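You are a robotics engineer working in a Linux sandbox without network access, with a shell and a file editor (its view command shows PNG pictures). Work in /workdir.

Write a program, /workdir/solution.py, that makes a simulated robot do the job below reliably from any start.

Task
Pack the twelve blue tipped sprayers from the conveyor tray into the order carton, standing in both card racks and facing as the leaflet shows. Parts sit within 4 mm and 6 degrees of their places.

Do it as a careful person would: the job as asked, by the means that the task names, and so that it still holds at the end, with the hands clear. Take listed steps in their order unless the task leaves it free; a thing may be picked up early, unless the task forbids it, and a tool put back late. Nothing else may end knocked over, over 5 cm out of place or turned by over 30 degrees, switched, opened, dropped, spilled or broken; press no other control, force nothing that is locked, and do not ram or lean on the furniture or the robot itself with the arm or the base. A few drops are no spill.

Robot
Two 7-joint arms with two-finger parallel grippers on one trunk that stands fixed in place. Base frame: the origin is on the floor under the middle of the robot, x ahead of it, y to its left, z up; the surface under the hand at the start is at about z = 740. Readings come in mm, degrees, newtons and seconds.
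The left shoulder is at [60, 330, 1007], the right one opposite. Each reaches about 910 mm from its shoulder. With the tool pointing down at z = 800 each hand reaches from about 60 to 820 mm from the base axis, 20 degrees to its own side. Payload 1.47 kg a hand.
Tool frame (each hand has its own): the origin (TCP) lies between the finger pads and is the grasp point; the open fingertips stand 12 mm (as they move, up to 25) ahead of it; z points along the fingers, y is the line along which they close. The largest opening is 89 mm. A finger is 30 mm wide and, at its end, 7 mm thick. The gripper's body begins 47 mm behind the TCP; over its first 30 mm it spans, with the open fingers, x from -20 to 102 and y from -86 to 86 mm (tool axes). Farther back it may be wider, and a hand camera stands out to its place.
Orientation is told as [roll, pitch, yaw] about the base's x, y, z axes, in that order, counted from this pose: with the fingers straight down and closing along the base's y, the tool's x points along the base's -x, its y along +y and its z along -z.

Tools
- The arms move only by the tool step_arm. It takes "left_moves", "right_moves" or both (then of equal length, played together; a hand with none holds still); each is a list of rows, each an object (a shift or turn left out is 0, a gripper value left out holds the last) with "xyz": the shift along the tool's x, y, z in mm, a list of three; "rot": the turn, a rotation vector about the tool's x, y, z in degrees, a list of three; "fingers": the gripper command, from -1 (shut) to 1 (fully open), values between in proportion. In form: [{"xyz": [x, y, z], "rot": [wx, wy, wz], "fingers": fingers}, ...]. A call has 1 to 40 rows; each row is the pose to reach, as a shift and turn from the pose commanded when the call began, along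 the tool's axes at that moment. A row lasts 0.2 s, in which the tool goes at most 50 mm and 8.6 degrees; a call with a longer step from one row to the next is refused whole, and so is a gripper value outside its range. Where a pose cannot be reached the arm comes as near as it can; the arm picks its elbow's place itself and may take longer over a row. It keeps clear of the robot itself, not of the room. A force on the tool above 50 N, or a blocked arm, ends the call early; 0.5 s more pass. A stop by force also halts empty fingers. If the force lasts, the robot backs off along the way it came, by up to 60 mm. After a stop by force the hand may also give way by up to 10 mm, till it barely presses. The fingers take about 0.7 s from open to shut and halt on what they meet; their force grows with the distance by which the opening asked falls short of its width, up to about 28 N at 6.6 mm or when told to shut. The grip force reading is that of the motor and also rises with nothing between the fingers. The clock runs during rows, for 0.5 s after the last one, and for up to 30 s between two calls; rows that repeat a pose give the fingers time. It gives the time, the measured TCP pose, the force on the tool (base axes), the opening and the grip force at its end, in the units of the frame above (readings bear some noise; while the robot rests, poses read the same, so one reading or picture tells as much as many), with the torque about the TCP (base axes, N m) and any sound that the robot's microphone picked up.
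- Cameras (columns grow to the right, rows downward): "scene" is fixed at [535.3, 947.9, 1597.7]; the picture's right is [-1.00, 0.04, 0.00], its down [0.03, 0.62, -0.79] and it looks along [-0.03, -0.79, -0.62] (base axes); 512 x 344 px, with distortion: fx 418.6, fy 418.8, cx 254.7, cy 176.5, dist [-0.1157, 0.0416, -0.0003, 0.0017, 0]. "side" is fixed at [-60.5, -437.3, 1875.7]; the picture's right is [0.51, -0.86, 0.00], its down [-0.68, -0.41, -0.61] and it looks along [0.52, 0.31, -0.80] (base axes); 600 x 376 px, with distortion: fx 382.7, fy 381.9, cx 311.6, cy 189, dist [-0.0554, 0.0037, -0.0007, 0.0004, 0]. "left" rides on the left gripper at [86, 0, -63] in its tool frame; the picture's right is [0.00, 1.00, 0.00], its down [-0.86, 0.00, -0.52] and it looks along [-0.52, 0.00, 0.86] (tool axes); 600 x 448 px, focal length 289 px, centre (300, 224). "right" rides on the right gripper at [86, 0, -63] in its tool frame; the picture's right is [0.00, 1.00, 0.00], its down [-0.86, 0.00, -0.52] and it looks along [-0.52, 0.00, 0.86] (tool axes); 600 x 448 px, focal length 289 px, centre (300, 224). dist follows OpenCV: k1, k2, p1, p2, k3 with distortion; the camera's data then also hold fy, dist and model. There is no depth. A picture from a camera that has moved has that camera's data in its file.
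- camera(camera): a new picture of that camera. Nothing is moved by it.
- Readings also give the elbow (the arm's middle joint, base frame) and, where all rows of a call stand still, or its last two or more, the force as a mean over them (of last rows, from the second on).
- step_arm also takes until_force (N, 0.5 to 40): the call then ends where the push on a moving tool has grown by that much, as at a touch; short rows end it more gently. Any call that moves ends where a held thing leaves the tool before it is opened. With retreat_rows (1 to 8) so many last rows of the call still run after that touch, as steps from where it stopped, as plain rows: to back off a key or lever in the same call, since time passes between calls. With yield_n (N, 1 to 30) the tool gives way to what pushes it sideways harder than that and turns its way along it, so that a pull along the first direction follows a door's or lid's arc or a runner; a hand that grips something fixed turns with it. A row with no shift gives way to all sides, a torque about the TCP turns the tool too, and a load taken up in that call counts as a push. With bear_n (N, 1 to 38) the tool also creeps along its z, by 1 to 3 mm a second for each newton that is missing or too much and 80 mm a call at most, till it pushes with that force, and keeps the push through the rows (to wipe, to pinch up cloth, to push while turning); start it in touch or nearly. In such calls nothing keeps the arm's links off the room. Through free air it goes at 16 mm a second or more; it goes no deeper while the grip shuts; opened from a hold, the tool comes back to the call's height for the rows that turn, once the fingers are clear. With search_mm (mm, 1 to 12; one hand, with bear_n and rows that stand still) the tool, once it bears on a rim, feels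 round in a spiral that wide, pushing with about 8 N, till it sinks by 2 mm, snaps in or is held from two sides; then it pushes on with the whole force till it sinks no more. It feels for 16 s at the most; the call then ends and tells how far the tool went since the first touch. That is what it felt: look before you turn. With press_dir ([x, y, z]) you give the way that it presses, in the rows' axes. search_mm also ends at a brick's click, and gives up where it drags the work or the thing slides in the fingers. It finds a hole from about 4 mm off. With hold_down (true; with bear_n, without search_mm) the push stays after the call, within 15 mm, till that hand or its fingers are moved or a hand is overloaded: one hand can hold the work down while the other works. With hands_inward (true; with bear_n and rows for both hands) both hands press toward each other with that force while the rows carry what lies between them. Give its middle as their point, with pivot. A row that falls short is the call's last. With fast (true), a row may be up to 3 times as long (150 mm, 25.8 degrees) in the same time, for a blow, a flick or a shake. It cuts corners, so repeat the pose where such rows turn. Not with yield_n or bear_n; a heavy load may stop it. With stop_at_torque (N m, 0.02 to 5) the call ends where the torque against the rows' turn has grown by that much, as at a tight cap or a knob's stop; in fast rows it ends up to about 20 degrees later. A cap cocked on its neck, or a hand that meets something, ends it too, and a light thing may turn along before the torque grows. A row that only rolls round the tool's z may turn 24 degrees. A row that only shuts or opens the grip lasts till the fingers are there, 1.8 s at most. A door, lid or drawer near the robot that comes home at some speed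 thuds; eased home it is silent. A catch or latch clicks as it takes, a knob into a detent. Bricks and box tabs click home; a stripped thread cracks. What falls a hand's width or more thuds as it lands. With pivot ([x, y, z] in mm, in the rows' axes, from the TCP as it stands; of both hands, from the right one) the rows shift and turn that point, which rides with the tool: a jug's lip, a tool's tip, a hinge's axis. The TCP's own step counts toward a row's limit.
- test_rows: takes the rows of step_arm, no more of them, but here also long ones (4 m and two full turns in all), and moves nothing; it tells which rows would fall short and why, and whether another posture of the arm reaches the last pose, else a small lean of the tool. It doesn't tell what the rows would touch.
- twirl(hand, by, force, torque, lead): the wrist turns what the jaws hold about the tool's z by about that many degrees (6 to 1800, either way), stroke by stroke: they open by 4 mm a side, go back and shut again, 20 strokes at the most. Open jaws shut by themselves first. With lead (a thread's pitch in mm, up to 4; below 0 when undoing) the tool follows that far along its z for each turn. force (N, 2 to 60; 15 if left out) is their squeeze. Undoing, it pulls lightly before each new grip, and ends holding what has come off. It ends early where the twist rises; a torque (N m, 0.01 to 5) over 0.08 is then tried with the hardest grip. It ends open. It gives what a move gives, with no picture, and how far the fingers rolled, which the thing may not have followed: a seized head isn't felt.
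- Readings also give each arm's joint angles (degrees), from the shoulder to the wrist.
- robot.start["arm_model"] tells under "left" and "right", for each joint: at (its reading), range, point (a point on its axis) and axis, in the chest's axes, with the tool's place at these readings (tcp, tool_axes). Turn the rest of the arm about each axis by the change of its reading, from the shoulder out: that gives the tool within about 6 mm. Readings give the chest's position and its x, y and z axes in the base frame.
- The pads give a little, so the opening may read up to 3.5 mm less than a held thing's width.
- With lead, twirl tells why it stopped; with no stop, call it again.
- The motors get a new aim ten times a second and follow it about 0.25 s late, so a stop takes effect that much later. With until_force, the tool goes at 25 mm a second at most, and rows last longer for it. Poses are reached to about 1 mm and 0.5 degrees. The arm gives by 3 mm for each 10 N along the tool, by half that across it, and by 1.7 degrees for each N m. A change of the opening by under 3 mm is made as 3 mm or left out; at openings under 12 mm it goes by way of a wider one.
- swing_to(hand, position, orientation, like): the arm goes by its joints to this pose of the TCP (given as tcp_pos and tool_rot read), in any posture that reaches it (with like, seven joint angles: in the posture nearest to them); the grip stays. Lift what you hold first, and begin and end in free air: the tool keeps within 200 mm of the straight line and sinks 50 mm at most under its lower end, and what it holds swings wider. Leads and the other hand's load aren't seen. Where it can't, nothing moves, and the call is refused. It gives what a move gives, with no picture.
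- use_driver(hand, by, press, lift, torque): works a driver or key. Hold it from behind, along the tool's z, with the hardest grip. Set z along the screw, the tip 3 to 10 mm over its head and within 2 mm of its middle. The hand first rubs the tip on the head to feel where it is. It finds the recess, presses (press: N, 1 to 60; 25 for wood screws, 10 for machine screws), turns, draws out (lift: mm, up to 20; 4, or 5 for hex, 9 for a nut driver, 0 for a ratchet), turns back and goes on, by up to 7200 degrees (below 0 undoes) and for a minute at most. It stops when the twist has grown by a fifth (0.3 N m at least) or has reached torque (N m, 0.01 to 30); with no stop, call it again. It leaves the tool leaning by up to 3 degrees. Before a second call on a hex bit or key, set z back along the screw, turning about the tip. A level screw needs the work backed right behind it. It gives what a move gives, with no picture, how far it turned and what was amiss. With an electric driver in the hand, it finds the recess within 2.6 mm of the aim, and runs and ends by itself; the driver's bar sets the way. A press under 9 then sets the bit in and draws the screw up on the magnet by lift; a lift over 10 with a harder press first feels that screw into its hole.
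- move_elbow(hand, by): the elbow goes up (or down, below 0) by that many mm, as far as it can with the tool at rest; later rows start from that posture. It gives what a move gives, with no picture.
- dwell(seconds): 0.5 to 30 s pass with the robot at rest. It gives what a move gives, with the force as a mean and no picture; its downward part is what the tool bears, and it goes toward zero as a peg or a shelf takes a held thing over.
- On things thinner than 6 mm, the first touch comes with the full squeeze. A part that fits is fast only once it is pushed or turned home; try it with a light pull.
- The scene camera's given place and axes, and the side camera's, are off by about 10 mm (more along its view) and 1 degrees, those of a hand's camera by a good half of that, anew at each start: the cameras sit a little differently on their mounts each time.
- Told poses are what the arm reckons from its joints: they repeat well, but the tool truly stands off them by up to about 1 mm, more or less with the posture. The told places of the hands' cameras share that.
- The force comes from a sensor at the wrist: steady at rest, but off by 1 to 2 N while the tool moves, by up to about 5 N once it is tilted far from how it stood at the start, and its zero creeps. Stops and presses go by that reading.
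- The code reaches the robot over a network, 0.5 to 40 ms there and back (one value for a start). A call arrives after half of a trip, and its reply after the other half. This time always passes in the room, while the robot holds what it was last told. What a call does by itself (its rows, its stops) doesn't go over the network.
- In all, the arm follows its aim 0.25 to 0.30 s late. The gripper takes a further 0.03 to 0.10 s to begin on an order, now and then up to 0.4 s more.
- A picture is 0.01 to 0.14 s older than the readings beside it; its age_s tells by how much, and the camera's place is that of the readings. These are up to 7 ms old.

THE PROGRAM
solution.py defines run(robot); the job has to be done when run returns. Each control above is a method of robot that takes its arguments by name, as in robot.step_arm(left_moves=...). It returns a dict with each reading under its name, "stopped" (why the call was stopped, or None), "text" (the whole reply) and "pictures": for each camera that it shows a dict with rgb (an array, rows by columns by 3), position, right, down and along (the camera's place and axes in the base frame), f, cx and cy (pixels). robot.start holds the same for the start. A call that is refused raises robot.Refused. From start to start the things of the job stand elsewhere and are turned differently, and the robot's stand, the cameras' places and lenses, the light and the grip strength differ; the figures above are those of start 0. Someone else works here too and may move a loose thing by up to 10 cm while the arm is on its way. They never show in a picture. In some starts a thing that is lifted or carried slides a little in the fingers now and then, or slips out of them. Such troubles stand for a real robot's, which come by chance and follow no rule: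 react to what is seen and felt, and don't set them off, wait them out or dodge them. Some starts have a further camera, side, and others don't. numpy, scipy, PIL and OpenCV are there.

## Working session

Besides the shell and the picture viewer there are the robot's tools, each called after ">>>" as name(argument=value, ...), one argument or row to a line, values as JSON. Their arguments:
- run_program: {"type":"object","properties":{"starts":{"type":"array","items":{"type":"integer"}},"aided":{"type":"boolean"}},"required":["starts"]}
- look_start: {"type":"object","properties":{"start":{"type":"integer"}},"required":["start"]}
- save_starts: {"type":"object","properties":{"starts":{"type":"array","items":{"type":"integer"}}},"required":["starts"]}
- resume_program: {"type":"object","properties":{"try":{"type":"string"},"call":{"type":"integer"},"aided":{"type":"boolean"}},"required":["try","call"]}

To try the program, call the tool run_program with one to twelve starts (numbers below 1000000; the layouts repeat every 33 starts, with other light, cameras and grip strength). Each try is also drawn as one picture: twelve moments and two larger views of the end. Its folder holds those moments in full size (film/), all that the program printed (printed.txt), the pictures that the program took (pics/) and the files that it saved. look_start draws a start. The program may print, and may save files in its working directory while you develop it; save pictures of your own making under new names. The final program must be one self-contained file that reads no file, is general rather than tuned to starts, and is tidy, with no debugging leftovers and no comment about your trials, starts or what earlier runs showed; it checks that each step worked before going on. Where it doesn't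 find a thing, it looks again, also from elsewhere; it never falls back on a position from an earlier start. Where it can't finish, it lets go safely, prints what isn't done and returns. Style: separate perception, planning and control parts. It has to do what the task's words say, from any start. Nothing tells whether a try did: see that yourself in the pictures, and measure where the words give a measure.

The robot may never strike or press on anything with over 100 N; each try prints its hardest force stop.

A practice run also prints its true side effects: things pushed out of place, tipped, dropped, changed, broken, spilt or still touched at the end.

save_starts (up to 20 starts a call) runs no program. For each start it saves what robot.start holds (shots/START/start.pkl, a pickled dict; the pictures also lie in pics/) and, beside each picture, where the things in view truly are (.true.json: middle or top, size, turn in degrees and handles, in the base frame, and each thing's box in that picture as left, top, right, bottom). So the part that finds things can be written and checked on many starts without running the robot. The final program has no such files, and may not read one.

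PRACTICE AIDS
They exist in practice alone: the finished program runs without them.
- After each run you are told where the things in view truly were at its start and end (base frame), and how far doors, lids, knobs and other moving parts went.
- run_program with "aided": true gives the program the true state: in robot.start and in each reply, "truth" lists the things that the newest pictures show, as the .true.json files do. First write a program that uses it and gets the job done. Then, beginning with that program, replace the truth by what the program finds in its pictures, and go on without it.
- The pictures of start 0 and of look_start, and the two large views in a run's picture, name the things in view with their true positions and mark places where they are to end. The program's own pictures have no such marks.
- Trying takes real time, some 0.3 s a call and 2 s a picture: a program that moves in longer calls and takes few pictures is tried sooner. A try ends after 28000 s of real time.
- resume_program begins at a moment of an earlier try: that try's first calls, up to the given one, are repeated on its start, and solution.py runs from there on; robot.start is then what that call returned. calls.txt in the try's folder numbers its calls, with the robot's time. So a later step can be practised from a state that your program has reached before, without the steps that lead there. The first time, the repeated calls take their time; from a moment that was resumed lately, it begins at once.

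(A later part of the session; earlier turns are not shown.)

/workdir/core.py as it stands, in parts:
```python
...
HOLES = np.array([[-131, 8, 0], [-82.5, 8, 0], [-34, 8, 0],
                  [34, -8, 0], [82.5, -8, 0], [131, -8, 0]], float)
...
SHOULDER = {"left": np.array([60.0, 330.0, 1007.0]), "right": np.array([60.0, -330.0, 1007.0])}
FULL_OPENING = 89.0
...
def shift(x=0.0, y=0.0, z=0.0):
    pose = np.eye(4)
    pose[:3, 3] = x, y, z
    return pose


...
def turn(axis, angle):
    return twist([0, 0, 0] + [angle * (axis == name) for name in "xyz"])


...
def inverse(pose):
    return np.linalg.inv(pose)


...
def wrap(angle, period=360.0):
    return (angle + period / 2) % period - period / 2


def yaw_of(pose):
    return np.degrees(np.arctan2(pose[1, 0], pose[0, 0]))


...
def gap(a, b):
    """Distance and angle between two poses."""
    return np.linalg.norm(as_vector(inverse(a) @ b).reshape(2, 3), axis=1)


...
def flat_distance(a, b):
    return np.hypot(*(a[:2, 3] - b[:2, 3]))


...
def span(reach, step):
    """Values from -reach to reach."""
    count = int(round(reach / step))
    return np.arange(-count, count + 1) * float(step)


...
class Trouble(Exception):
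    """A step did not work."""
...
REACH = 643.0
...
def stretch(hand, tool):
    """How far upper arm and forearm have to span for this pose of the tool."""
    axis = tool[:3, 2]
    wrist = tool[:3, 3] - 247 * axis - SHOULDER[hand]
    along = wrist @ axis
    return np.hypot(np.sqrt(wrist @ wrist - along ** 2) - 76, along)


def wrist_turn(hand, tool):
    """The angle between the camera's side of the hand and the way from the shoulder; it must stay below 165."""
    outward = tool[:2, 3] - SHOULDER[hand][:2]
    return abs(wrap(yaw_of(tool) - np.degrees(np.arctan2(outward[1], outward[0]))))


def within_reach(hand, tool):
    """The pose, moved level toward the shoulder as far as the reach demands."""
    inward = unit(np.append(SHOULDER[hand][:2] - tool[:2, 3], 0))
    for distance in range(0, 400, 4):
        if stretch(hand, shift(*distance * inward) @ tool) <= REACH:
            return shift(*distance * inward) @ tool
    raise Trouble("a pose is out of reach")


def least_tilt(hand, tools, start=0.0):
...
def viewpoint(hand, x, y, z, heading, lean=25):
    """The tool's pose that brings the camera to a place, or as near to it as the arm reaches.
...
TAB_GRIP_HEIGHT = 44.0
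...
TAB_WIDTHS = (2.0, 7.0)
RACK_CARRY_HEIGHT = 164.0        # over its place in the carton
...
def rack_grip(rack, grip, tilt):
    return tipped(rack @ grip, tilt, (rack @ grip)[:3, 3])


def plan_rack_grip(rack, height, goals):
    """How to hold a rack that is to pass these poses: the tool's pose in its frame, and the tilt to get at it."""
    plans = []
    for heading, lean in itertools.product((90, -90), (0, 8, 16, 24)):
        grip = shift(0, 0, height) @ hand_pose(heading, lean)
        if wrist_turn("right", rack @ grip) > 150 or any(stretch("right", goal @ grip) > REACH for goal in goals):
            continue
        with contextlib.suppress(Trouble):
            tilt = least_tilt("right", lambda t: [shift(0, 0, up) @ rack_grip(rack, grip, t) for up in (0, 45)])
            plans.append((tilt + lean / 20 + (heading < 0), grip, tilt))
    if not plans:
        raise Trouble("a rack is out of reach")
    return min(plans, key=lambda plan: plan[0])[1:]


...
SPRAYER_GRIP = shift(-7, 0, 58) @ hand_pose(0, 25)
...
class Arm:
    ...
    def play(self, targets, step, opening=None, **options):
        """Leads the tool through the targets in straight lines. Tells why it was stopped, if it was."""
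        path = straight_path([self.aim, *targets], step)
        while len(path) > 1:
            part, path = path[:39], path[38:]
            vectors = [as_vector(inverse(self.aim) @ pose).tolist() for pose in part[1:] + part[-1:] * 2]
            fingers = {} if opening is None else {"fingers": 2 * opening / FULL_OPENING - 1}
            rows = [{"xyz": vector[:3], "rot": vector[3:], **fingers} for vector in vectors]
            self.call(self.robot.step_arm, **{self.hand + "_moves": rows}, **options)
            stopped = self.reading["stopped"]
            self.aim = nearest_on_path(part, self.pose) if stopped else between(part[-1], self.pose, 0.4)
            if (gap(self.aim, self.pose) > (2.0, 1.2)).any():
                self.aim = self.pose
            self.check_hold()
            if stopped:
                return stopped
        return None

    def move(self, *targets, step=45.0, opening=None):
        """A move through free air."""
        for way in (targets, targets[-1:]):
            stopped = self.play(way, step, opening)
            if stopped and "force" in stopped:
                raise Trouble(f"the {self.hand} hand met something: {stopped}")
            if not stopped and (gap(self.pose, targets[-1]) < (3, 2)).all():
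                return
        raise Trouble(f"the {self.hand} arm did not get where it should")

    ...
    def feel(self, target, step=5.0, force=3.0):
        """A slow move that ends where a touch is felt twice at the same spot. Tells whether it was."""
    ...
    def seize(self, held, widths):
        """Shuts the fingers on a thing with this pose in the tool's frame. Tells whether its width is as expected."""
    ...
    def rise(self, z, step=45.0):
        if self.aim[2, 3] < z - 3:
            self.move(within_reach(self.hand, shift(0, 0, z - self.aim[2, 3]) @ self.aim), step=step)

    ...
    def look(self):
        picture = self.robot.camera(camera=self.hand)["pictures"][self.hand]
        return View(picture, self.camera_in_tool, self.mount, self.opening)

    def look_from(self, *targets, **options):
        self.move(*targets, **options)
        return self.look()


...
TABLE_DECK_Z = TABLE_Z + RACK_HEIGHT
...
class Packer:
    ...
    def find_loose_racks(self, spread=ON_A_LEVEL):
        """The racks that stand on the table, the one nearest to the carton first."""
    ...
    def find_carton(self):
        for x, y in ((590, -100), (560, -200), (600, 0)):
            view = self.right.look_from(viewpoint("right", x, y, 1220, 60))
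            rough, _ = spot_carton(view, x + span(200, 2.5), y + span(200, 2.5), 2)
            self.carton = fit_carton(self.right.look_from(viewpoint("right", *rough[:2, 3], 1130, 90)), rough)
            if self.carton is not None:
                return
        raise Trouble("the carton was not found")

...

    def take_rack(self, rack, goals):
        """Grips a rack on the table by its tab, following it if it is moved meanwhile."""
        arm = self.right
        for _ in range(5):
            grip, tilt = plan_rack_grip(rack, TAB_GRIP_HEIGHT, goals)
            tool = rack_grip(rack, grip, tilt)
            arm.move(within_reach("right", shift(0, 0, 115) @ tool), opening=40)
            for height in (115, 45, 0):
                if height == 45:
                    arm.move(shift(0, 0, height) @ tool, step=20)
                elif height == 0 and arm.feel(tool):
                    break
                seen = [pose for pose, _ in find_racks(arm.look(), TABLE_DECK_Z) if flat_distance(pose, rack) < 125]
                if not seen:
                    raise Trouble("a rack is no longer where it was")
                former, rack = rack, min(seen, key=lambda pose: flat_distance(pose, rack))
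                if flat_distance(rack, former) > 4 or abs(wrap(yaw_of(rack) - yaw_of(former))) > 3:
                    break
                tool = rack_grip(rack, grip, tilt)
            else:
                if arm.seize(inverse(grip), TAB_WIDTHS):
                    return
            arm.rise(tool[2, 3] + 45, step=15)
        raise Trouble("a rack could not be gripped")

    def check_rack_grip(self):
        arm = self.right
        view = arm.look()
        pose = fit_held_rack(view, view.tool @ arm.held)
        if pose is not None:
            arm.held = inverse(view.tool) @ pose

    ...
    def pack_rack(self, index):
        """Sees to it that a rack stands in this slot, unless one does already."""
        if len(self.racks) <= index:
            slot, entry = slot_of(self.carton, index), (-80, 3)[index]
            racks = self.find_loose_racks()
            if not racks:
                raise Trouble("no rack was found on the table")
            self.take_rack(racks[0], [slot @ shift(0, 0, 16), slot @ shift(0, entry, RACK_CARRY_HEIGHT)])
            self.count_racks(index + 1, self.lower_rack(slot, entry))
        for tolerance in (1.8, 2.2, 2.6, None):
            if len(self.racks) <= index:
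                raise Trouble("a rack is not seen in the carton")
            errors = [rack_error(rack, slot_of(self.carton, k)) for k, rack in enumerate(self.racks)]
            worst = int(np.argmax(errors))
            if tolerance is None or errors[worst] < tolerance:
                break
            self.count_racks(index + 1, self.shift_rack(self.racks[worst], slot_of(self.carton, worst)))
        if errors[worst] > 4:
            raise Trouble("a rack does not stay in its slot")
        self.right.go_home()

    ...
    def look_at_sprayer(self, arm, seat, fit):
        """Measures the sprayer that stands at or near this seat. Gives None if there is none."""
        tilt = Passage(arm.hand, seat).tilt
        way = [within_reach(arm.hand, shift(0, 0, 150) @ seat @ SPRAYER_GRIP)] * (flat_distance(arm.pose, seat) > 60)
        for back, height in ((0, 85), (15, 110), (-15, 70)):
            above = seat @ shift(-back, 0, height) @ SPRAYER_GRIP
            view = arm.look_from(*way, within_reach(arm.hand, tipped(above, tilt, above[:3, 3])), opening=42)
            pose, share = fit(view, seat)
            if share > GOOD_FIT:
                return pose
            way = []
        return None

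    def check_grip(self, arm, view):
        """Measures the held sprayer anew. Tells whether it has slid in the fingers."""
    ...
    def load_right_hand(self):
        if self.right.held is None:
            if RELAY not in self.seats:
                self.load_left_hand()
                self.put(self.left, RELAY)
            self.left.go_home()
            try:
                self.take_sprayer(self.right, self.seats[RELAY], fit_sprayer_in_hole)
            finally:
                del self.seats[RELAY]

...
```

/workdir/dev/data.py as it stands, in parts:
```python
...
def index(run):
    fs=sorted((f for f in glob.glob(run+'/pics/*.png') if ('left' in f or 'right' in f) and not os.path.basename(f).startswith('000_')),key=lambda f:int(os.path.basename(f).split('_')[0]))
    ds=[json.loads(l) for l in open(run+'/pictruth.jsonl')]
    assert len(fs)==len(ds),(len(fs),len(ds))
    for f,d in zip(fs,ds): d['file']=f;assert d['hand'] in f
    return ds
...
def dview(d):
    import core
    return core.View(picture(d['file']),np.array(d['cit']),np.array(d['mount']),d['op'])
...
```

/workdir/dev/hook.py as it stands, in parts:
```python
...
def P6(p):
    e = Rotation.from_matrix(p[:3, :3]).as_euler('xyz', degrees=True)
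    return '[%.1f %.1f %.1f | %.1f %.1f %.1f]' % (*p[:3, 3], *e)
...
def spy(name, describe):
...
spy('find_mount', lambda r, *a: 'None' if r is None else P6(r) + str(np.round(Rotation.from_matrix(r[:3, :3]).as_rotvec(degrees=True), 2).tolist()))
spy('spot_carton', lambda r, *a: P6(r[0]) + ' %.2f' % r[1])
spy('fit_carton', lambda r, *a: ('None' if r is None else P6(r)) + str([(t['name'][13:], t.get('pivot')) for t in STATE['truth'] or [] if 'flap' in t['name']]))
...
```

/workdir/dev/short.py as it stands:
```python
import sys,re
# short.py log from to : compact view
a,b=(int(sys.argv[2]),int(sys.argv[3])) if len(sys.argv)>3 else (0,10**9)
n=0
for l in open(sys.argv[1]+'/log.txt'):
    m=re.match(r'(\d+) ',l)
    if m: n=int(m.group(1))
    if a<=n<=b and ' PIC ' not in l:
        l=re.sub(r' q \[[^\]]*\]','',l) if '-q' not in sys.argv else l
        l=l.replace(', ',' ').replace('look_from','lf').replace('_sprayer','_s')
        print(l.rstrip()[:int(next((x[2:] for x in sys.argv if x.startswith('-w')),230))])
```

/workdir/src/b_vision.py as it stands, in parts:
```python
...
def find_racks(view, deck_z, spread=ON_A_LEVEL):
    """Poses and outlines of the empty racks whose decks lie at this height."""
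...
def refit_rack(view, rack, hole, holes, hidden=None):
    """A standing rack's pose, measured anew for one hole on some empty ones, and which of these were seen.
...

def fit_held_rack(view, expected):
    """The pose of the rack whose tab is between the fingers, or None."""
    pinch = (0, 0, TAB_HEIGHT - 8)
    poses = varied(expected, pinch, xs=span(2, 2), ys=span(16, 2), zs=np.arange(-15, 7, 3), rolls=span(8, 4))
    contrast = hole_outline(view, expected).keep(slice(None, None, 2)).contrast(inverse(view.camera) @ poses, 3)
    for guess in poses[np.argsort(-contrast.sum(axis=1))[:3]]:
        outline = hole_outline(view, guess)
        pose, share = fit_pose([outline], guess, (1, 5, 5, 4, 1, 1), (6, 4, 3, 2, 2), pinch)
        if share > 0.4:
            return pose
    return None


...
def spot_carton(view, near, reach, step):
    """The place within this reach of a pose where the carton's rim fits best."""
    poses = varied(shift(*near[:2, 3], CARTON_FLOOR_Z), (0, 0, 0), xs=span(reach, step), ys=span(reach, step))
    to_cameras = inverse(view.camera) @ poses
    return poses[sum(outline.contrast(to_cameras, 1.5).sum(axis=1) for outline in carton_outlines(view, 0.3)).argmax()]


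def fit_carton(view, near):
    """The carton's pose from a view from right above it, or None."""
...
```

```bash
cd /workdir && python dev/short.py runs/017_start3 30 130 -w200 | grep -v -E "aim-err|> " | head -60
```

```text
31 t43 r set_fingers<seize<take_rack 1 [623.9 -287.8 858.0] [0.0 0.0 -98.5] F [0.0 0.0 0.2] op 4.0
32 t44 r move<lower_rack<pack_rack 5 [624.4 -287.2 897.9] [-0.1 0.0 -98.4] F [0.0 0.0 -0.8] op 4.0
33 t47 r move<rise<lower_rack 8 [624.1 -288.0 1027.5] [-0.1 0.0 -98.4] F [0.0 0.2 -0.6] op 4.0
34 t49 r move<lower_rack<pack_rack 8 [585.2 -131.5 1028.3] [0.0 0.0 -90.0] F [-0.3 -0.1 -0.7] op 4.0
36 t50 r move<lower_rack<pack_rack 3 [585.2 -131.4 1020.2] [0.1 0.7 -90.0] F [0.1 0.1 -0.6] op 4.0
37 t53 r touch<feel<lower_rack 11 [584.6 -131.2 993.7] [0.1 0.7 -90.0] F [0.0 0.0 -0.6] op 4.0
38 t58 r touch<feel<lower_rack 25 [585.2 -131.0 879.8] [0.1 0.7 -90.1] F [0.1 0.2 -0.7] op 4.0
39 t62 r touch<feel<lower_rack 18 [585.1 -51.0 879.7] [0.1 0.7 -90.0] F [-0.1 -0.1 -0.7] op 4.0
40 t64 r touch<feel<lower_rack 3 [585.0 -51.0 879.4] [0.1 0.6 -90.0] F [-0.1 -0.1 -0.6] op 4.0
42 t66 r touch<feel<lower_rack 7 [585.3 -50.8 870.4] [0.1 0.6 -90.0] F [0.0 -0.1 -0.6] op 4.0
43 t67 r touch<lower_rack<pack_rack 6 [585.6 -50.6 864.2] [0.1 0.4 -90.0] F [-0.2 0.3 2.0] op 4.0
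44 t68 r set_fingers<release_rack<lower_rack 1 [585.3 -50.9 863.0] [0.0 0.4 -90.0] F [0.2 0.1 0.2] op 24.0
45 t70 r move<back_off<release_rack 7 [585.4 -51.2 908.2] [0.1 0.4 -90.0] F [0.0 0.1 -0.1] op 24.0
46 t72 r move<rise<release_rack 5 [585.4 -51.1 1039.6] [0.1 0.4 -90.0] F [0.1 0.0 0.2] op 24.0
47 t74 r move<lf<views_into_carton 6 [584.9 -205.3 1082.1] [0.1 24.8 -90.0] F [-1.0 -0.1 -0.2] op 24.0
49 t76 r move<shift_rack<pack_rack 9 [586.0 -49.0 915.6] [0.0 -0.1 -90.2] F [0.0 0.1 -0.1] op 14.1
50 t78 r touch<feel<shift_rack 8 [585.9 -49.3 886.1] [0.0 -0.1 -90.2] F [-0.2 0.4 0.0] op 14.1
51 t80 r set_fingers<seize<shift_rack 1 [585.9 -49.5 886.0] [0.0 -0.1 -90.1] F [0.0 0.1 0.1] op 4.0
52 t81 r move<lift<shift_rack 3 [585.5 -49.8 888.4] [0.0 -0.1 -90.2] F [0.1 0.2 -0.6] op 4.0
53 t82 r touch<feel<shift_rack 3 [585.1 -51.0 888.2] [0.0 -0.1 -90.2] F [0.1 0.2 -0.7] op 4.0
54 t83 r touch<shift_rack<pack_rack 5 [585.5 -50.8 885.8] [0.0 -0.1 -90.2] F [-0.3 0.0 0.9] op 4.0
55 t84 r set_fingers<release_rack<shift_rack 1 [585.5 -50.8 885.6] [0.0 -0.1 -90.2] F [0.0 0.2 0.0] op 14.1
56 t86 r move<back_off<release_rack 7 [585.5 -50.8 930.8] [0.0 -0.1 -90.2] F [0.0 0.1 0.0] op 14.1
57 t88 r move<rise<release_rack 5 [585.9 -51.7 1040.0] [0.0 -0.1 -90.2] F [0.0 0.2 -0.1] op 14.1
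58 t90 r move<lf<views_into_carton 6 [585.5 -205.3 1081.2] [0.2 25.4 -89.7] F [-0.9 0.0 -0.2] op 14.1
61 t93 r move<lf<find_loose_racks 6 [564.9 -474.3 1096.0] [0.0 25.0 -120.1] F [0.3 0.2 -0.4] op 14.1
63 t97 r move<take_rack<pack_rack 16 [581.2 -582.4 973.2] [0.0 -0.1 133.3] F [-0.2 0.2 -0.1] op 40.0
65 t98 r move<take_rack<pack_rack 6 [582.0 -580.9 903.1] [0.0 0.0 133.4] F [0.0 0.0 0.0] op 40.0
67 t102 r touch<feel<take_rack 12 [582.9 -581.7 858.1] [0.0 0.0 133.4] F [-0.1 0.2 -0.1] op 40.0
69 t103 r set_fingers<seize<take_rack 1 [583.0 -581.7 858.1] [0.0 0.0 133.4] F [0.0 0.3 0.0] op 4.0
70 t104 r move<lower_rack<pack_rack 5 [582.4 -581.8 898.3] [0.0 0.0 133.4] F [-0.1 0.0 -0.8] op 4.0
71 t106 r move<rise<lower_rack 8 [582.4 -581.1 1028.0] [0.0 0.0 133.4] F [-0.1 -0.1 -0.8] op 4.0
72 t110 r move<lower_rack<pack_rack 17 [585.9 -144.9 1027.1] [0.0 -0.2 89.9] F [-0.3 0.0 -0.7] op 4.0
74 t112 r move<lower_rack<pack_rack 3 [586.0 -145.4 1019.9] [0.1 0.6 89.9] F [-0.1 0.0 -0.6] op 4.0
75 t114 r touch<feel<lower_rack 11 [585.7 -145.9 993.8] [0.1 0.5 89.9] F [-0.2 0.2 -0.6] op 4.0
76 t116 r touch<feel<lower_rack 3 [585.0 -148.4 993.6] [0.1 0.5 89.9] F [0.0 0.3 -0.7] op 4.0
77 t121 r touch<feel<lower_rack 25 [585.5 -149.0 879.9] [0.0 0.8 89.9] F [-0.1 0.4 -0.8] op 4.0
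79 t123 r touch<feel<lower_rack 7 [585.2 -149.8 871.3] [0.2 0.4 89.9] F [0.0 0.0 -0.6] op 4.0
80 t125 r touch<lower_rack<pack_rack 7 [585.8 -149.4 864.4] [0.1 0.4 89.9] F [0.0 0.2 0.5] op 4.0 stopped in row 7 (right hand): TOUCH; ~ the tool got
81 t126 r set_fingers<release_rack<lower_rack 1 [585.8 -149.4 864.4] [0.1 0.4 89.9] F [0.0 0.1 0.1] op 24.0
82 t128 r move<back_off<release_rack 7 [585.9 -149.8 909.6] [0.1 0.4 89.9] F [-0.1 0.2 0.0] op 24.0
83 t130 r move<rise<release_rack 5 [585.7 -149.3 1039.6] [0.1 0.4 89.9] F [-0.1 0.3 0.0] op 24.0
84 t134 r move<lf<views_into_carton 25 [585.4 -182.9 1063.4] [12.4 15.6 -11.6] F [-1.3 0.3 0.0] op 24.0 right hand out of reach approached as far as the arm can: row 14 (row 14: joint 7 at its end (1 
85 t134 r move<lf<views_into_carton 12 [585.6 -183.2 1063.4] [12.4 15.6 -12.1] F [-1.4 0.1 0.0] op 24.0 right hand out of reach approached as far as the arm can: row 1 (row 1: joint 7 at its end (1 is
TROUBLE Trouble the right arm did not get where it should ['move' 'lf' 'views_into_carton' 'count_racks']
87 t144 r move<lf<views_into_carton 9 [585.1 -205.1 1081.5] [0.1 25.0 -89.9] F [-0.8 -0.1 0.0] op 24.0
90 t150 l move<lf<calibrate 14 [566.0 -50.0 1064.7] [0.0 24.9 90.1] F [-0.3 0.0 -0.1] op 88.8
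92 t152 l move<lf<calibrate 8 [487.0 -32.8 1029.9] [-0.1 32.0 134.9] F [0.0 0.3 0.0] op 88.8
94 t154 l move<lf<calibrate 9 [524.6 -100.1 989.2] [0.1 12.1 180.0] F [0.0 0.0 0.1] op 88.8
96 t156 l move<lf<calibrate 7 [464.0 -160.1 1066.3] [0.0 25.0 -144.9] F [0.2 0.3 0.4] op 88.8
98 t159 l move<lf<calibrate 9 [497.7 -12.8 1015.9] [-0.4 25.0 160.1] F [0.1 0.3 0.1] op 88.8
100 t162 l move<lf<calibrate 13 [584.6 -79.2 1042.4] [0.1 9.9 74.8] F [-0.1 0.1 -0.1] op 88.8
102 t164 l move<lf<calibrate 6 [560.4 -50.1 966.4] [0.1 25.0 95.1] F [-0.1 0.0 -0.2] op 88.8
104 t166 l move<rise<go_home 3 [560.8 -50.1 1010.8] [0.1 25.0 95.0] F [0.0 0.1 -0.2] op 88.8
105 t169 l go_home<calibrate_left 0 [440.5 449.4 1099.7] [0.0 25.1 89.9] F [-0.1 0.2 -0.2] op 88.8
106 t172 l move<lf<find_in_tray 7 [575.2 270.6 1095.7] [0.0 25.1 90.0] F [-0.4 0.3 -0.3] op 88.8
        [685.4 297.5 850.0 | -0.0 -0.0 -92.2] err [ 1.1  0.5 -0. ] yaw 0.8 tilt 0.0/0
        [685.5 209.8 850.0 | 0.0 -0.0 -93.9] err [ 1.  -0.2  0. ] yaw 0.1 tilt 0.0/0
        [465.2 297.4 850.0 | 0.0 0.0 -94.3] err [ 0.6  0.4 -0. ] yaw -0.3 tilt 0.0/0
        [630.5 297.6 850.0 | 0.0 -0.0 -90.4] err [0.5 0.6 0. ] yaw 0.6 tilt 0.0/0
```

```bash
cd /workdir && python - <<'E'
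def sub(p,a,b):
    s=open(p).read(); assert s.count(a)==1,(p,a,s.count(a)); open(p,'w').write(s.replace(a,b))
J='src/f_job.py'; A='src/e_arm.py'; P='src/d_plan.py'; V='src/b_vision.py'
sub(J,'''        way = [within_reach(arm.hand, shift(0, 0, 150) @ seat @ SPRAYER_GRIP)] * (flat_distance(arm.pose, seat) > 60)
''','''        way = []
        if flat_distance(arm.pose, seat) > 60:
            way = [within_reach(arm.hand, shift(0, 0, 150) @ seat @ SPRAYER_GRIP)]
''')
sub(J,'''            rough, _ = spot_carton(view, x + span(200, 2.5), y + span(200, 2.5), 2)
            self.carton = fit_carton(self.right.look_from(viewpoint("right", *rough[:2, 3], 1130, 90)), rough)
''','''            rough = spot_carton(view, shift(x, y), 200, 2)
            self.carton = fit_carton(self.right.look_from(viewpoint("right", *rough[:2, 3], 1150, 90)), rough)
''')
s=open(J).read()
i=s.index('    def take_rack('); j=s.index('    def check_rack_grip(')
s=s[:i]+'''    def take_rack(self, rack, goals):
        """Grips a rack on the table by its tab, following it if it is moved meanwhile."""
        arm = self.right
        for _ in range(5):
            grip, tilt = plan_rack_grip(rack, TAB_GRIP_HEIGHT, goals)
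            view = arm.look_from(within_reach("right", shift(0, 0, 115) @ rack_grip(rack, grip, tilt)), opening=40)
            seen = [pose for pose, _ in find_racks(view, TABLE_DECK_Z) if flat_distance(pose, rack) < 125]
            if not seen:
                raise Trouble("a rack is no longer where it was")
            former, rack = rack, min(seen, key=lambda pose: flat_distance(pose, rack))
            if (gap(former, rack) > (4, 3)).any():
                continue
            tool = rack_grip(rack, grip, tilt)
            if (rack_is_at(arm.look_from(shift(0, 0, 45) @ tool, step=20), rack) and not arm.feel(tool)
                    and rack_is_at(arm.look(), rack) and arm.seize(inverse(grip), TAB_WIDTHS)):
                return
            arm.rise(tool[2, 3] + 45, step=15)
        raise Trouble("a rack could not be gripped")

'''+s[j:]
open(J,'w').write(s)
sub(V,'''def fit_held_rack(view, expected):''','''def rack_is_at(view, rack):
    pose, seen = refit_rack(view, rack, 2, range(len(HOLES)))
    return len(seen) >= 3 and flat_distance(pose, rack) < 4


def fit_held_rack(view, expected):''')
sub(P,'''def wrist_turn(hand, tool):
    """The angle between the camera's side of the hand and the way from the shoulder; it must stay below 165."""
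    outward = tool[:2, 3] - SHOULDER[hand][:2]
    return abs(wrap(yaw_of(tool) - np.degrees(np.arctan2(outward[1], outward[0]))))
''','''def wrist_turn(hand, tool):
    """The angle from the way out from the shoulder to the camera's side of the hand; it must stay within 165."""
    outward = tool[:2, 3] - SHOULDER[hand][:2]
    return wrap(yaw_of(tool) - np.degrees(np.arctan2(outward[1], outward[0])))


def turn_outward(hand, start, end):
    """A corner, if one is needed, that makes the wrist turn the way round that it can."""
    angle = wrist_turn(hand, end) - wrist_turn(hand, start)
    if abs(angle) < 140:
        return []
    corner = turn("z", angle / 2) @ start
    corner[:3, 3] = (start[:3, 3] + end[:3, 3]) / 2
    return [within_reach(hand, corner)]
''')
sub(P,'''if wrist_turn("right", rack @ grip) > 150 or any(stretch("right", goal @ grip) > REACH for goal in goals):
            continue''','''if abs(wrist_turn("right", rack @ grip)) > 150:
            continue
        if any(stretch("right", goal @ grip) > REACH for goal in goals):
            continue''')
sub(A,'''        for way in (targets, targets[-1:]):
            stopped''','''        for way in (turn_outward(self.hand, self.aim, targets[0]) + list(targets), targets[-1:]):
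            stopped''')
sub(A,'''fingers = {} if opening is None else {"fingers": 2 * opening / FULL_OPENING - 1}
''','''fingers = {} if opening is None or self.held is not None else {"fingers": 2 * opening / FULL_OPENING - 1}
''')
sub(J,'''            racks = self.find_loose_racks()
            if not racks:
                raise Trouble("no rack was found on the table")
            self.take_rack(racks[0], [slot @ shift(0, 0, 16), slot @ shift(0, entry, RACK_CARRY_HEIGHT)])
''','''            if self.right.held is None:
                racks = self.find_loose_racks()
                if not racks:
                    raise Trouble("no rack was found on the table")
                self.take_rack(racks[0], [slot @ shift(0, 0, 16), slot @ shift(0, entry, RACK_CARRY_HEIGHT)])
''')
s=open('dev/hook.py').read()
s=s.replace("spy('spot_carton', lambda r, *a: P6(r[0]) + ' %.2f' % r[1])","spy('spot_carton', lambda r, *a: P6(r))\nspy('rack_is_at', lambda r, *a: r)")
open('dev/hook.py','w').write(s)
E
python build.py dev/hook.py && python - <<'E'
import sys; sys.path[:0]=['/workdir','/workdir/dev']
import os; os.chdir('/workdir')
from core import *; from data import *; import glob
n=bad=0
for run in sorted(glob.glob('runs/017*')):
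    ds=index(run); prev=None
    for d in ds:
        if 'take_rack' in d['tag']:
            v=dview(d)
            if v.tool[2,3]>950:
                r=[p for p,_ in find_racks(v,814) if flat_distance(p,v.tool)<30]; prev=r[0] if r else None
            elif prev is not None:
                ok=rack_is_at(v,prev); n+=1
                if not ok: print(run,d['n'],v.tool[2,3],refit_rack(v,prev,2,range(6))[1],flat_distance(refit_rack(v,prev,2,range(6))[0],prev))
print(n)
E
```

```text
runs/017_start17 28 902.9296091000363 [] 6.297404957749127
67
```

>>> run_program(
  starts=[9,17],
  aided=true,
)

```text
start 9: the program ran to its end; ended at 1121 s after 706 calls; force stops 0; side effects: none; picture: runs/018_start9/film.png
truly, at the start (base frame, mm): card rack middle [684.0, -341.0, 809.0], turned -98.0 degrees; blue tipped short sprayer middle [564.0, 289.0, 850.0], turned -94.0 degrees; blue tipped short sprayer middle [620.0, 289.0, 850.0], turned -87.0 degrees; blue tipped short sprayer middle [730.0, 289.0, 850.0], turned -91.0 degrees; blue tipped short sprayer middle [784.0, 289.0, 850.0], turned -93.0 degrees; blue tipped short sprayer middle [620.0, 202.0, 850.0], turned -88.0 degrees; blue tipped short sprayer middle [675.0, 202.0, 850.0], turned -90.0 degrees; card rack middle [723.0, -520.0, 809.0], turned 91.0 degrees; blue tipped short sprayer middle [730.0, 202.0, 850.0], turned -92.0 degrees; blue tipped short sprayer middle [784.0, 202.0, 850.0], turned -94.0 degrees; blue tipped short sprayer middle [565.0, 115.0, 850.0], turned -87.0 degrees; blue tipped short sprayer middle [620.0, 115.0, 850.0], turned -89.0 degrees; blue tipped short sprayer middle [675.0, 115.0, 850.0], turned -91.0 degrees; blue tipped short sprayer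 middle [786.0, 115.0, 850.0], turned -86.0 degrees; green tipped short sprayer middle [565.0, 202.0, 850.0], turned -86.0 degrees; order carton near flap middle [512.0, -100.0, 837.0], turned to 172.0 degrees (shut -90.0, open 172.0)
truly, at the end (base frame, mm): card rack middle [685.0, -54.0, 815.0], turned -89.0 degrees; blue tipped short sprayer middle [816.0, -150.0, 816.0], turned 90.0 degrees; blue tipped short sprayer middle [721.0, -54.0, 816.0], turned 90.0 degrees; blue tipped short sprayer middle [601.0, -150.0, 816.0], turned -92.0 degrees; blue tipped short sprayer middle [553.0, -56.0, 816.0], turned -92.0 degrees; blue tipped short sprayer middle [767.0, -150.0, 816.0], turned 90.0 degrees; blue tipped short sprayer middle [649.0, -151.0, 816.0], turned -90.0 degrees; card rack middle [684.0, -150.0, 815.0], turned 90.0 degrees; blue tipped short sprayer middle [652.0, -56.0, 816.0], turned -89.0 degrees; blue tipped short sprayer middle [552.0, -150.0, 816.0], turned -95.0 degrees; blue tipped short sprayer middle [817.0, -53.0, 816.0], turned 89.0 degrees; blue tipped short sprayer middle [769.0, -54.0, 816.0], turned 89.0 degrees; blue tipped short sprayer middle [718.0, -150.0, 816.0], turned 90.0 degrees; blue tipped short sprayer middle [604.0, -55.0, 816.0], turned -90.0 degrees; green tipped short sprayer middle [565.0, 202.0, 850.0], turned -86.0 degrees; red tipped short sprayer middle [675.0, 289.0, 850.0], turned -89.0 degrees
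truly, parts that move: order carton near flap turns from -90 (shut) to 172 (open) degrees: 172 at the start, 172 to 172.2 on the way, 172.2 at the end; order carton right flap turns from -90 (shut) to 172 (open) degrees: 172 at the start, 172 to 172.2 on the way, 172.2 at the end; order carton left flap turns from -90 (shut) to 172 (open) degrees: 172 at the start, 172 to 172.2 on the way, 172.2 at the end; order carton far flap turns from -90 (shut) to 172 (open) degrees: 172 at the start, 172 to 172.1 on the way, 172.1 at the end
Trouble: something slipped out of the right hand
Trouble: the fingers do not get around a sprayer
Trouble: the fingers do not get around a sprayer
Trouble: the fingers do not get around a sprayer
Trouble: the fingers do not get around a sprayer
Trouble: the fingers do not get around a sprayer
Trouble: the fingers do not get around a sprayer
Trouble: a rack's tab could not be gripped
Trouble: a rack's tab could not be gripped
Trouble: the fingers do not get around a sprayer
Trouble: the fingers do not get around a sprayer
Trouble: the fingers do not get around a sprayer
Trouble: the fingers do not get around a sprayer
Trouble: a rack's tab could not be gripped
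Trouble: a rack's tab could not be gripped
Not done: sprayer 1 from the near end of the right rack

start 17: the program ran to its end; ended at 1076 s after 692 calls; force stops 0; side effects: none; picture: runs/018_start17/film.png
truly, at the start (base frame, mm): card rack middle [552.0, -264.0, 809.0], turned -94.0 degrees; blue tipped short sprayer middle [414.0, 339.0, 850.0], turned -94.0 degrees; blue tipped short sprayer middle [470.0, 339.0, 850.0], turned -87.0 degrees; blue tipped short sprayer middle [580.0, 339.0, 850.0], turned -91.0 degrees; blue tipped short sprayer middle [635.0, 339.0, 850.0], turned -93.0 degrees; blue tipped short sprayer middle [470.0, 252.0, 850.0], turned -88.0 degrees; blue tipped short sprayer middle [525.0, 252.0, 850.0], turned -90.0 degrees; card rack middle [518.0, -498.0, 809.0], turned 75.0 degrees; blue tipped short sprayer middle [580.0, 252.0, 850.0], turned -92.0 degrees; blue tipped short sprayer middle [634.0, 252.0, 850.0], turned -94.0 degrees; blue tipped short sprayer middle [415.0, 165.0, 850.0], turned -87.0 degrees; blue tipped short sprayer middle [470.0, 165.0, 850.0], turned -89.0 degrees; blue tipped short sprayer middle [525.0, 165.0, 850.0], turned -91.0 degrees; blue tipped short sprayer middle [636.0, 165.0, 850.0], turned -86.0 degrees; green tipped short sprayer middle [416.0, 252.0, 850.0], turned -86.0 degrees; red tipped short sprayer middle [525.0, 339.0, 850.0], turned -89.0 degrees
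truly, at the end (base frame, mm): card rack middle [536.0, -6.0, 815.0], turned -90.0 degrees; blue tipped short sprayer middle [667.0, -100.0, 816.0], turned 87.0 degrees; blue tipped short sprayer middle [571.0, -6.0, 816.0], turned 91.0 degrees; blue tipped short sprayer middle [453.0, -100.0, 816.0], turned -95.0 degrees; blue tipped short sprayer middle [404.0, -6.0, 816.0], turned -94.0 degrees; blue tipped short sprayer middle [618.0, -100.0, 816.0], turned 90.0 degrees; blue tipped short sprayer middle [501.0, -101.0, 816.0], turned -90.0 degrees; card rack middle [535.0, -100.0, 815.0], turned 90.0 degrees; blue tipped short sprayer middle [501.0, -7.0, 816.0], turned -89.0 degrees; blue tipped short sprayer middle [404.0, -100.0, 816.0], turned -93.0 degrees; blue tipped short sprayer middle [668.0, -6.0, 816.0], turned 89.0 degrees; blue tipped short sprayer middle [618.0, -6.0, 816.0], turned 91.0 degrees; blue tipped short sprayer middle [569.0, -101.0, 816.0], turned 90.0 degrees; blue tipped short sprayer middle [454.0, -5.0, 816.0], turned -95.0 degrees; red tipped short sprayer middle [525.0, 339.0, 850.0], turned -89.0 degrees; green tipped short sprayer middle [416.0, 252.0, 850.0], turned -86.0 degrees
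truly, parts that move: order carton right flap turns from -90 (shut) to 172 (open) degrees: 172 at the start, 172 to 172.2 on the way, 172.2 at the end; order carton left flap turns from -90 (shut) to 172 (open) degrees: 172 at the start, 172 to 172.2 on the way, 172.2 at the end; order carton near flap turns from -90 (shut) to 172 (open) degrees: 172 at the start, 172 to 172.2 on the way, 172.2 at the end; order carton far flap turns from -90 (shut) to 172 (open) degrees: 172 at the start, 172 to 172.2 on the way, 172.2 at the end
Trouble: the fingers do not get around a sprayer
Trouble: the fingers do not get around a sprayer
Trouble: the fingers do not get around a sprayer
Trouble: the fingers do not get around a sprayer
Trouble: a rack's tab could not be gripped
Trouble: a rack's tab could not be gripped
Trouble: the fingers do not get around a sprayer
Trouble: the fingers do not get around a sprayer
Trouble: the fingers do not get around a sprayer
Trouble: a rack's tab could not be gripped
Trouble: a rack's tab could not be gripped
Both racks and all twelve sprayers are packed.
```

```bash
cd /workdir && cat dev/final_err.py; python dev/final_err.py runs/018_start17 runs/018_start9; grep -n -E "TROUBLE|measured" runs/018_start17/log.txt | cut -c1-330
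```

```text
import sys,json; sys.path[:0]=['.','dev']
from core import *
np.set_printoptions(precision=1,suppress=True,linewidth=220,sign=' ',floatmode='fixed')
for run in sys.argv[1:]:
    ds=[json.loads(l) for l in open(run+'/pictruth.jsonl')]
    last=None;C={}
    print(run)
    for d in ds:
        for t in d['truth'] or []:
            if 'flap' in t['name'] and t.get('pivot'): C[t['name'][13:-5]]=t['pivot']
        if 'left' not in C or 'right' not in C: continue
        c=(np.array(C['left'])+C['right'])[:2]/2
        R=sorted([(t['centre'][1]-c[1],t['centre'][0]-c[0],wrap(t['yaw']+90,180)) for t in d['truth'] if 'rack' in t['name'] and abs(t['centre'][1]-c[1])<70 and t['centre'][2]<817])
        s=(tuple(c),[(x,round(y-np.sign(y)*48.5,1),a) for y,x,a in R])
        if len(R)==2 and s!=last: print('  ',d['n'],d['tag'][:2],'carton',c,'racks',np.array(s[1]).tolist());last=s
runs/018_start17
   74 ['look', 'look_from'] carton [535.0 -50.0] racks [[1.0, -0.5, 0.0], [1.0, -0.5, 0.0]]
   111 ['look', 'set_down'] carton [535.0 -50.0] racks [[1.0, -0.5, 0.0], [1.0, -1.5, 0.0]]
   142 ['look', 'look_from'] carton [535.5 -50.0] racks [[0.5, -0.5, 0.0], [1.5, -1.5, 0.0]]
   165 ['look', 'set_down'] carton [535.5 -50.0] racks [[0.5, -0.5, 0.0], [1.5, -2.5, 0.0]]
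   183 ['look', 'look_from'] carton [536.0 -50.0] racks [[0.0, -0.5, 0.0], [1.0, -2.5, 0.0]]
   319 ['look', 'set_down'] carton [536.0 -50.0] racks [[0.0, -0.5, 0.0], [1.0, -2.5, 1.0]]
   378 ['look', 'grip_sprayer'] carton [535.5 -50.0] racks [[0.5, -1.5, 0.0], [1.5, -3.5, 1.0]]
   392 ['look', 'look_from'] carton [535.5 -50.0] racks [[0.5, -1.5, 0.0], [1.5, -4.5, 0.0]]
   550 ['look', 'grip_sprayer'] carton [535.0 -50.0] racks [[0.0, -1.5, 0.0], [1.0, -4.5, 0.0]]
   582 ['look', 'look_from'] carton [534.5 -50.0] racks [[0.5, -1.5, 0.0], [1.5, -4.5, 0.0]]
runs/018_start9
   93 ['look', 'look_from'] carton [ 685.0 -100.0] racks [[0.0, -0.5, 0.0], [1.0, 0.5, 0.0]]
   162 ['look', 'look_from'] carton [ 685.5 -100.0] racks [[0.5, -0.5, 0.0], [1.5, 0.5, 0.0]]
   198 ['look', 'look_from'] carton [ 685.5 -100.0] racks [[0.5, -0.5, 0.0], [1.5, -0.5, 0.0]]
   207 ['look', 'look_from'] carton [ 686.0 -100.0] racks [[0.0, -0.5, 0.0], [1.0, -0.5, 1.0]]
   226 ['look', 'look_from'] carton [ 686.0 -100.0] racks [[0.0, 0.5, 0.0], [1.0, -0.5, 1.0]]
   242 ['look', 'look_from'] carton [686.0 -99.5] racks [[0.0, 0.0, 0.0], [1.0, -1.0, 1.0]]
   250 ['look', 'look_from'] carton [686.0 -99.0] racks [[0.0, -0.5, 0.0], [1.0, -1.5, 1.0]]
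   389 ['look', 'grip_sprayer'] carton [686.0 -99.0] racks [[0.0, -0.5, 0.0], [1.0, -2.5, 1.0]]
   393 ['look', 'look_from'] carton [686.0 -99.0] racks [[0.0, -1.5, 0.0], [1.0, -2.5, 1.0]]
   546 ['look', 'set_down'] carton [686.0 -99.5] racks [[0.0, -1.0, 0.0], [1.0, -2.0, 1.0]]
   572 ['look', 'look_from'] carton [ 686.0 -100.0] racks [[0.0, -0.5, 0.0], [1.0, -1.5, 1.0]]
   592 ['look', 'look_from'] carton [ 685.0 -100.0] racks [[-1.0, -0.5, 0.0], [0.0, -1.5, 1.0]]
   617 ['look', 'look_from'] carton [ 685.0 -100.0] racks [[-1.0, -0.5, 0.0], [0.0, -2.5, 1.0]]
   628 ['look', 'look_from'] carton [ 684.0 -100.0] racks [[0.0, -0.5, 0.0], [1.0, -2.5, 1.0]]
   674 ['look', 'look_from'] carton [ 684.0 -100.0] racks [[0.0, -1.5, 0.0], [1.0, -2.5, 1.0]]
307:TROUBLE Trouble the fingers do not get around a sprayer ['grip_sprayer', 'settle', 'pack_sprayer', '<lambda>']
328:TROUBLE Trouble the fingers do not get around a sprayer ['grip_sprayer', 'settle', 'pack_sprayer', '<lambda>']
351:TROUBLE Trouble the fingers do not get around a sprayer ['grip_sprayer', 'settle', 'pack_sprayer', '<lambda>']
373:TROUBLE Trouble the fingers do not get around a sprayer ['grip_sprayer', 'settle', 'pack_sprayer', '<lambda>']
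995:    > measured {(0, 0): [0.1, -3.9, -4.0], (0, 1): [2.0, -3.4, -5.1], (0, 2): [0.7, -5.1, 0.2], (0, 3): [1.8, -4.8, -0.1], (0, 4): [1.7, -4.4, 0.1], (0, 5): [2.6, -4.2, -0.9], (1, 0): [0.3, -1.0, -3.8], (1, 1): [1.3, -1.6, -4.8], (1, 2): [-0.4, -2.9, -0.1], (1, 3): [0.1, -2.3, -0.2], (1, 4): [1.6, -2.0, 0.0]}
1001:TROUBLE Trouble a rack's tab could not be gripped ['shift_rack', 'inspect']
1019:    > measured {(0, 0): [0.2, -4.0, -4.1], (0, 1): [2.1, -3.5, -5.2], (0, 2): [0.7, -5.5, 0.3], (0, 3): [2.0, -5.0, -0.1], (0, 4): [1.5, -4.4, -0.0], (0, 5): [2.4, -4.3, -1.1], (1, 0): [0.4, -1.1, -3.8], (1, 1): [1.4, -1.7, -4.7], (1, 2): [-0.4, -3.0, 0.0], (1, 3): [0.0, -2.4, -0.3], (1, 4): [1.3, -2.2, -0.1]}
1023:TROUBLE Trouble a rack's tab could not be gripped ['shift_rack', 'inspect']
1037:TROUBLE Trouble the fingers do not get around a sprayer ['grip_sprayer', 'settle', 'pack_sprayer', '<lambda>']
1059:TROUBLE Trouble the fingers do not get around a sprayer ['grip_sprayer', 'settle', 'pack_sprayer', '<lambda>']
1081:TROUBLE Trouble the fingers do not get around a sprayer ['grip_sprayer', 'settle', 'pack_sprayer', '<lambda>']
1116:    > measured {(0, 0): [0.3, -3.8, -4.1], (0, 1): [2.1, -3.3, -5.2], (0, 2): [0.6, -5.0, 0.5], (0, 3): [2.0, -4.6, -0.2], (0, 4): [1.3, -4.4, -0.0], (0, 5): [2.3, -4.3, -0.9], (1, 0): [0.4, -0.8, -3.9], (1, 1): [1.3, -1.5, -4.8], (1, 2): [-0.7, -2.6, 0.1], (1, 3): [-0.1, -2.2, -0.2], (1, 4): [1.1, -2.1, -0.2], (1, 5): [1.2
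1121:TROUBLE Trouble a rack's tab could not be gripped ['shift_rack', 'inspect']
1140:    > measured {(0, 0): [0.3, -3.8, -4.0], (0, 1): [2.1, -3.3, -5.2], (0, 2): [0.6, -5.0, 0.4], (0, 3): [2.1, -4.6, -0.0], (0, 4): [1.3, -4.3, -0.1], (0, 5): [2.3, -4.2, -0.9], (1, 0): [0.5, -0.8, -4.0], (1, 1): [1.3, -1.5, -4.7], (1, 2): [-0.6, -2.7, 0.2], (1, 3): [0.0, -2.2, -0.1], (1, 4): [1.2, -2.1, -0.1], (1, 5): [1.2,
1145:TROUBLE Trouble a rack's tab could not be gripped ['shift_rack', 'inspect']
```

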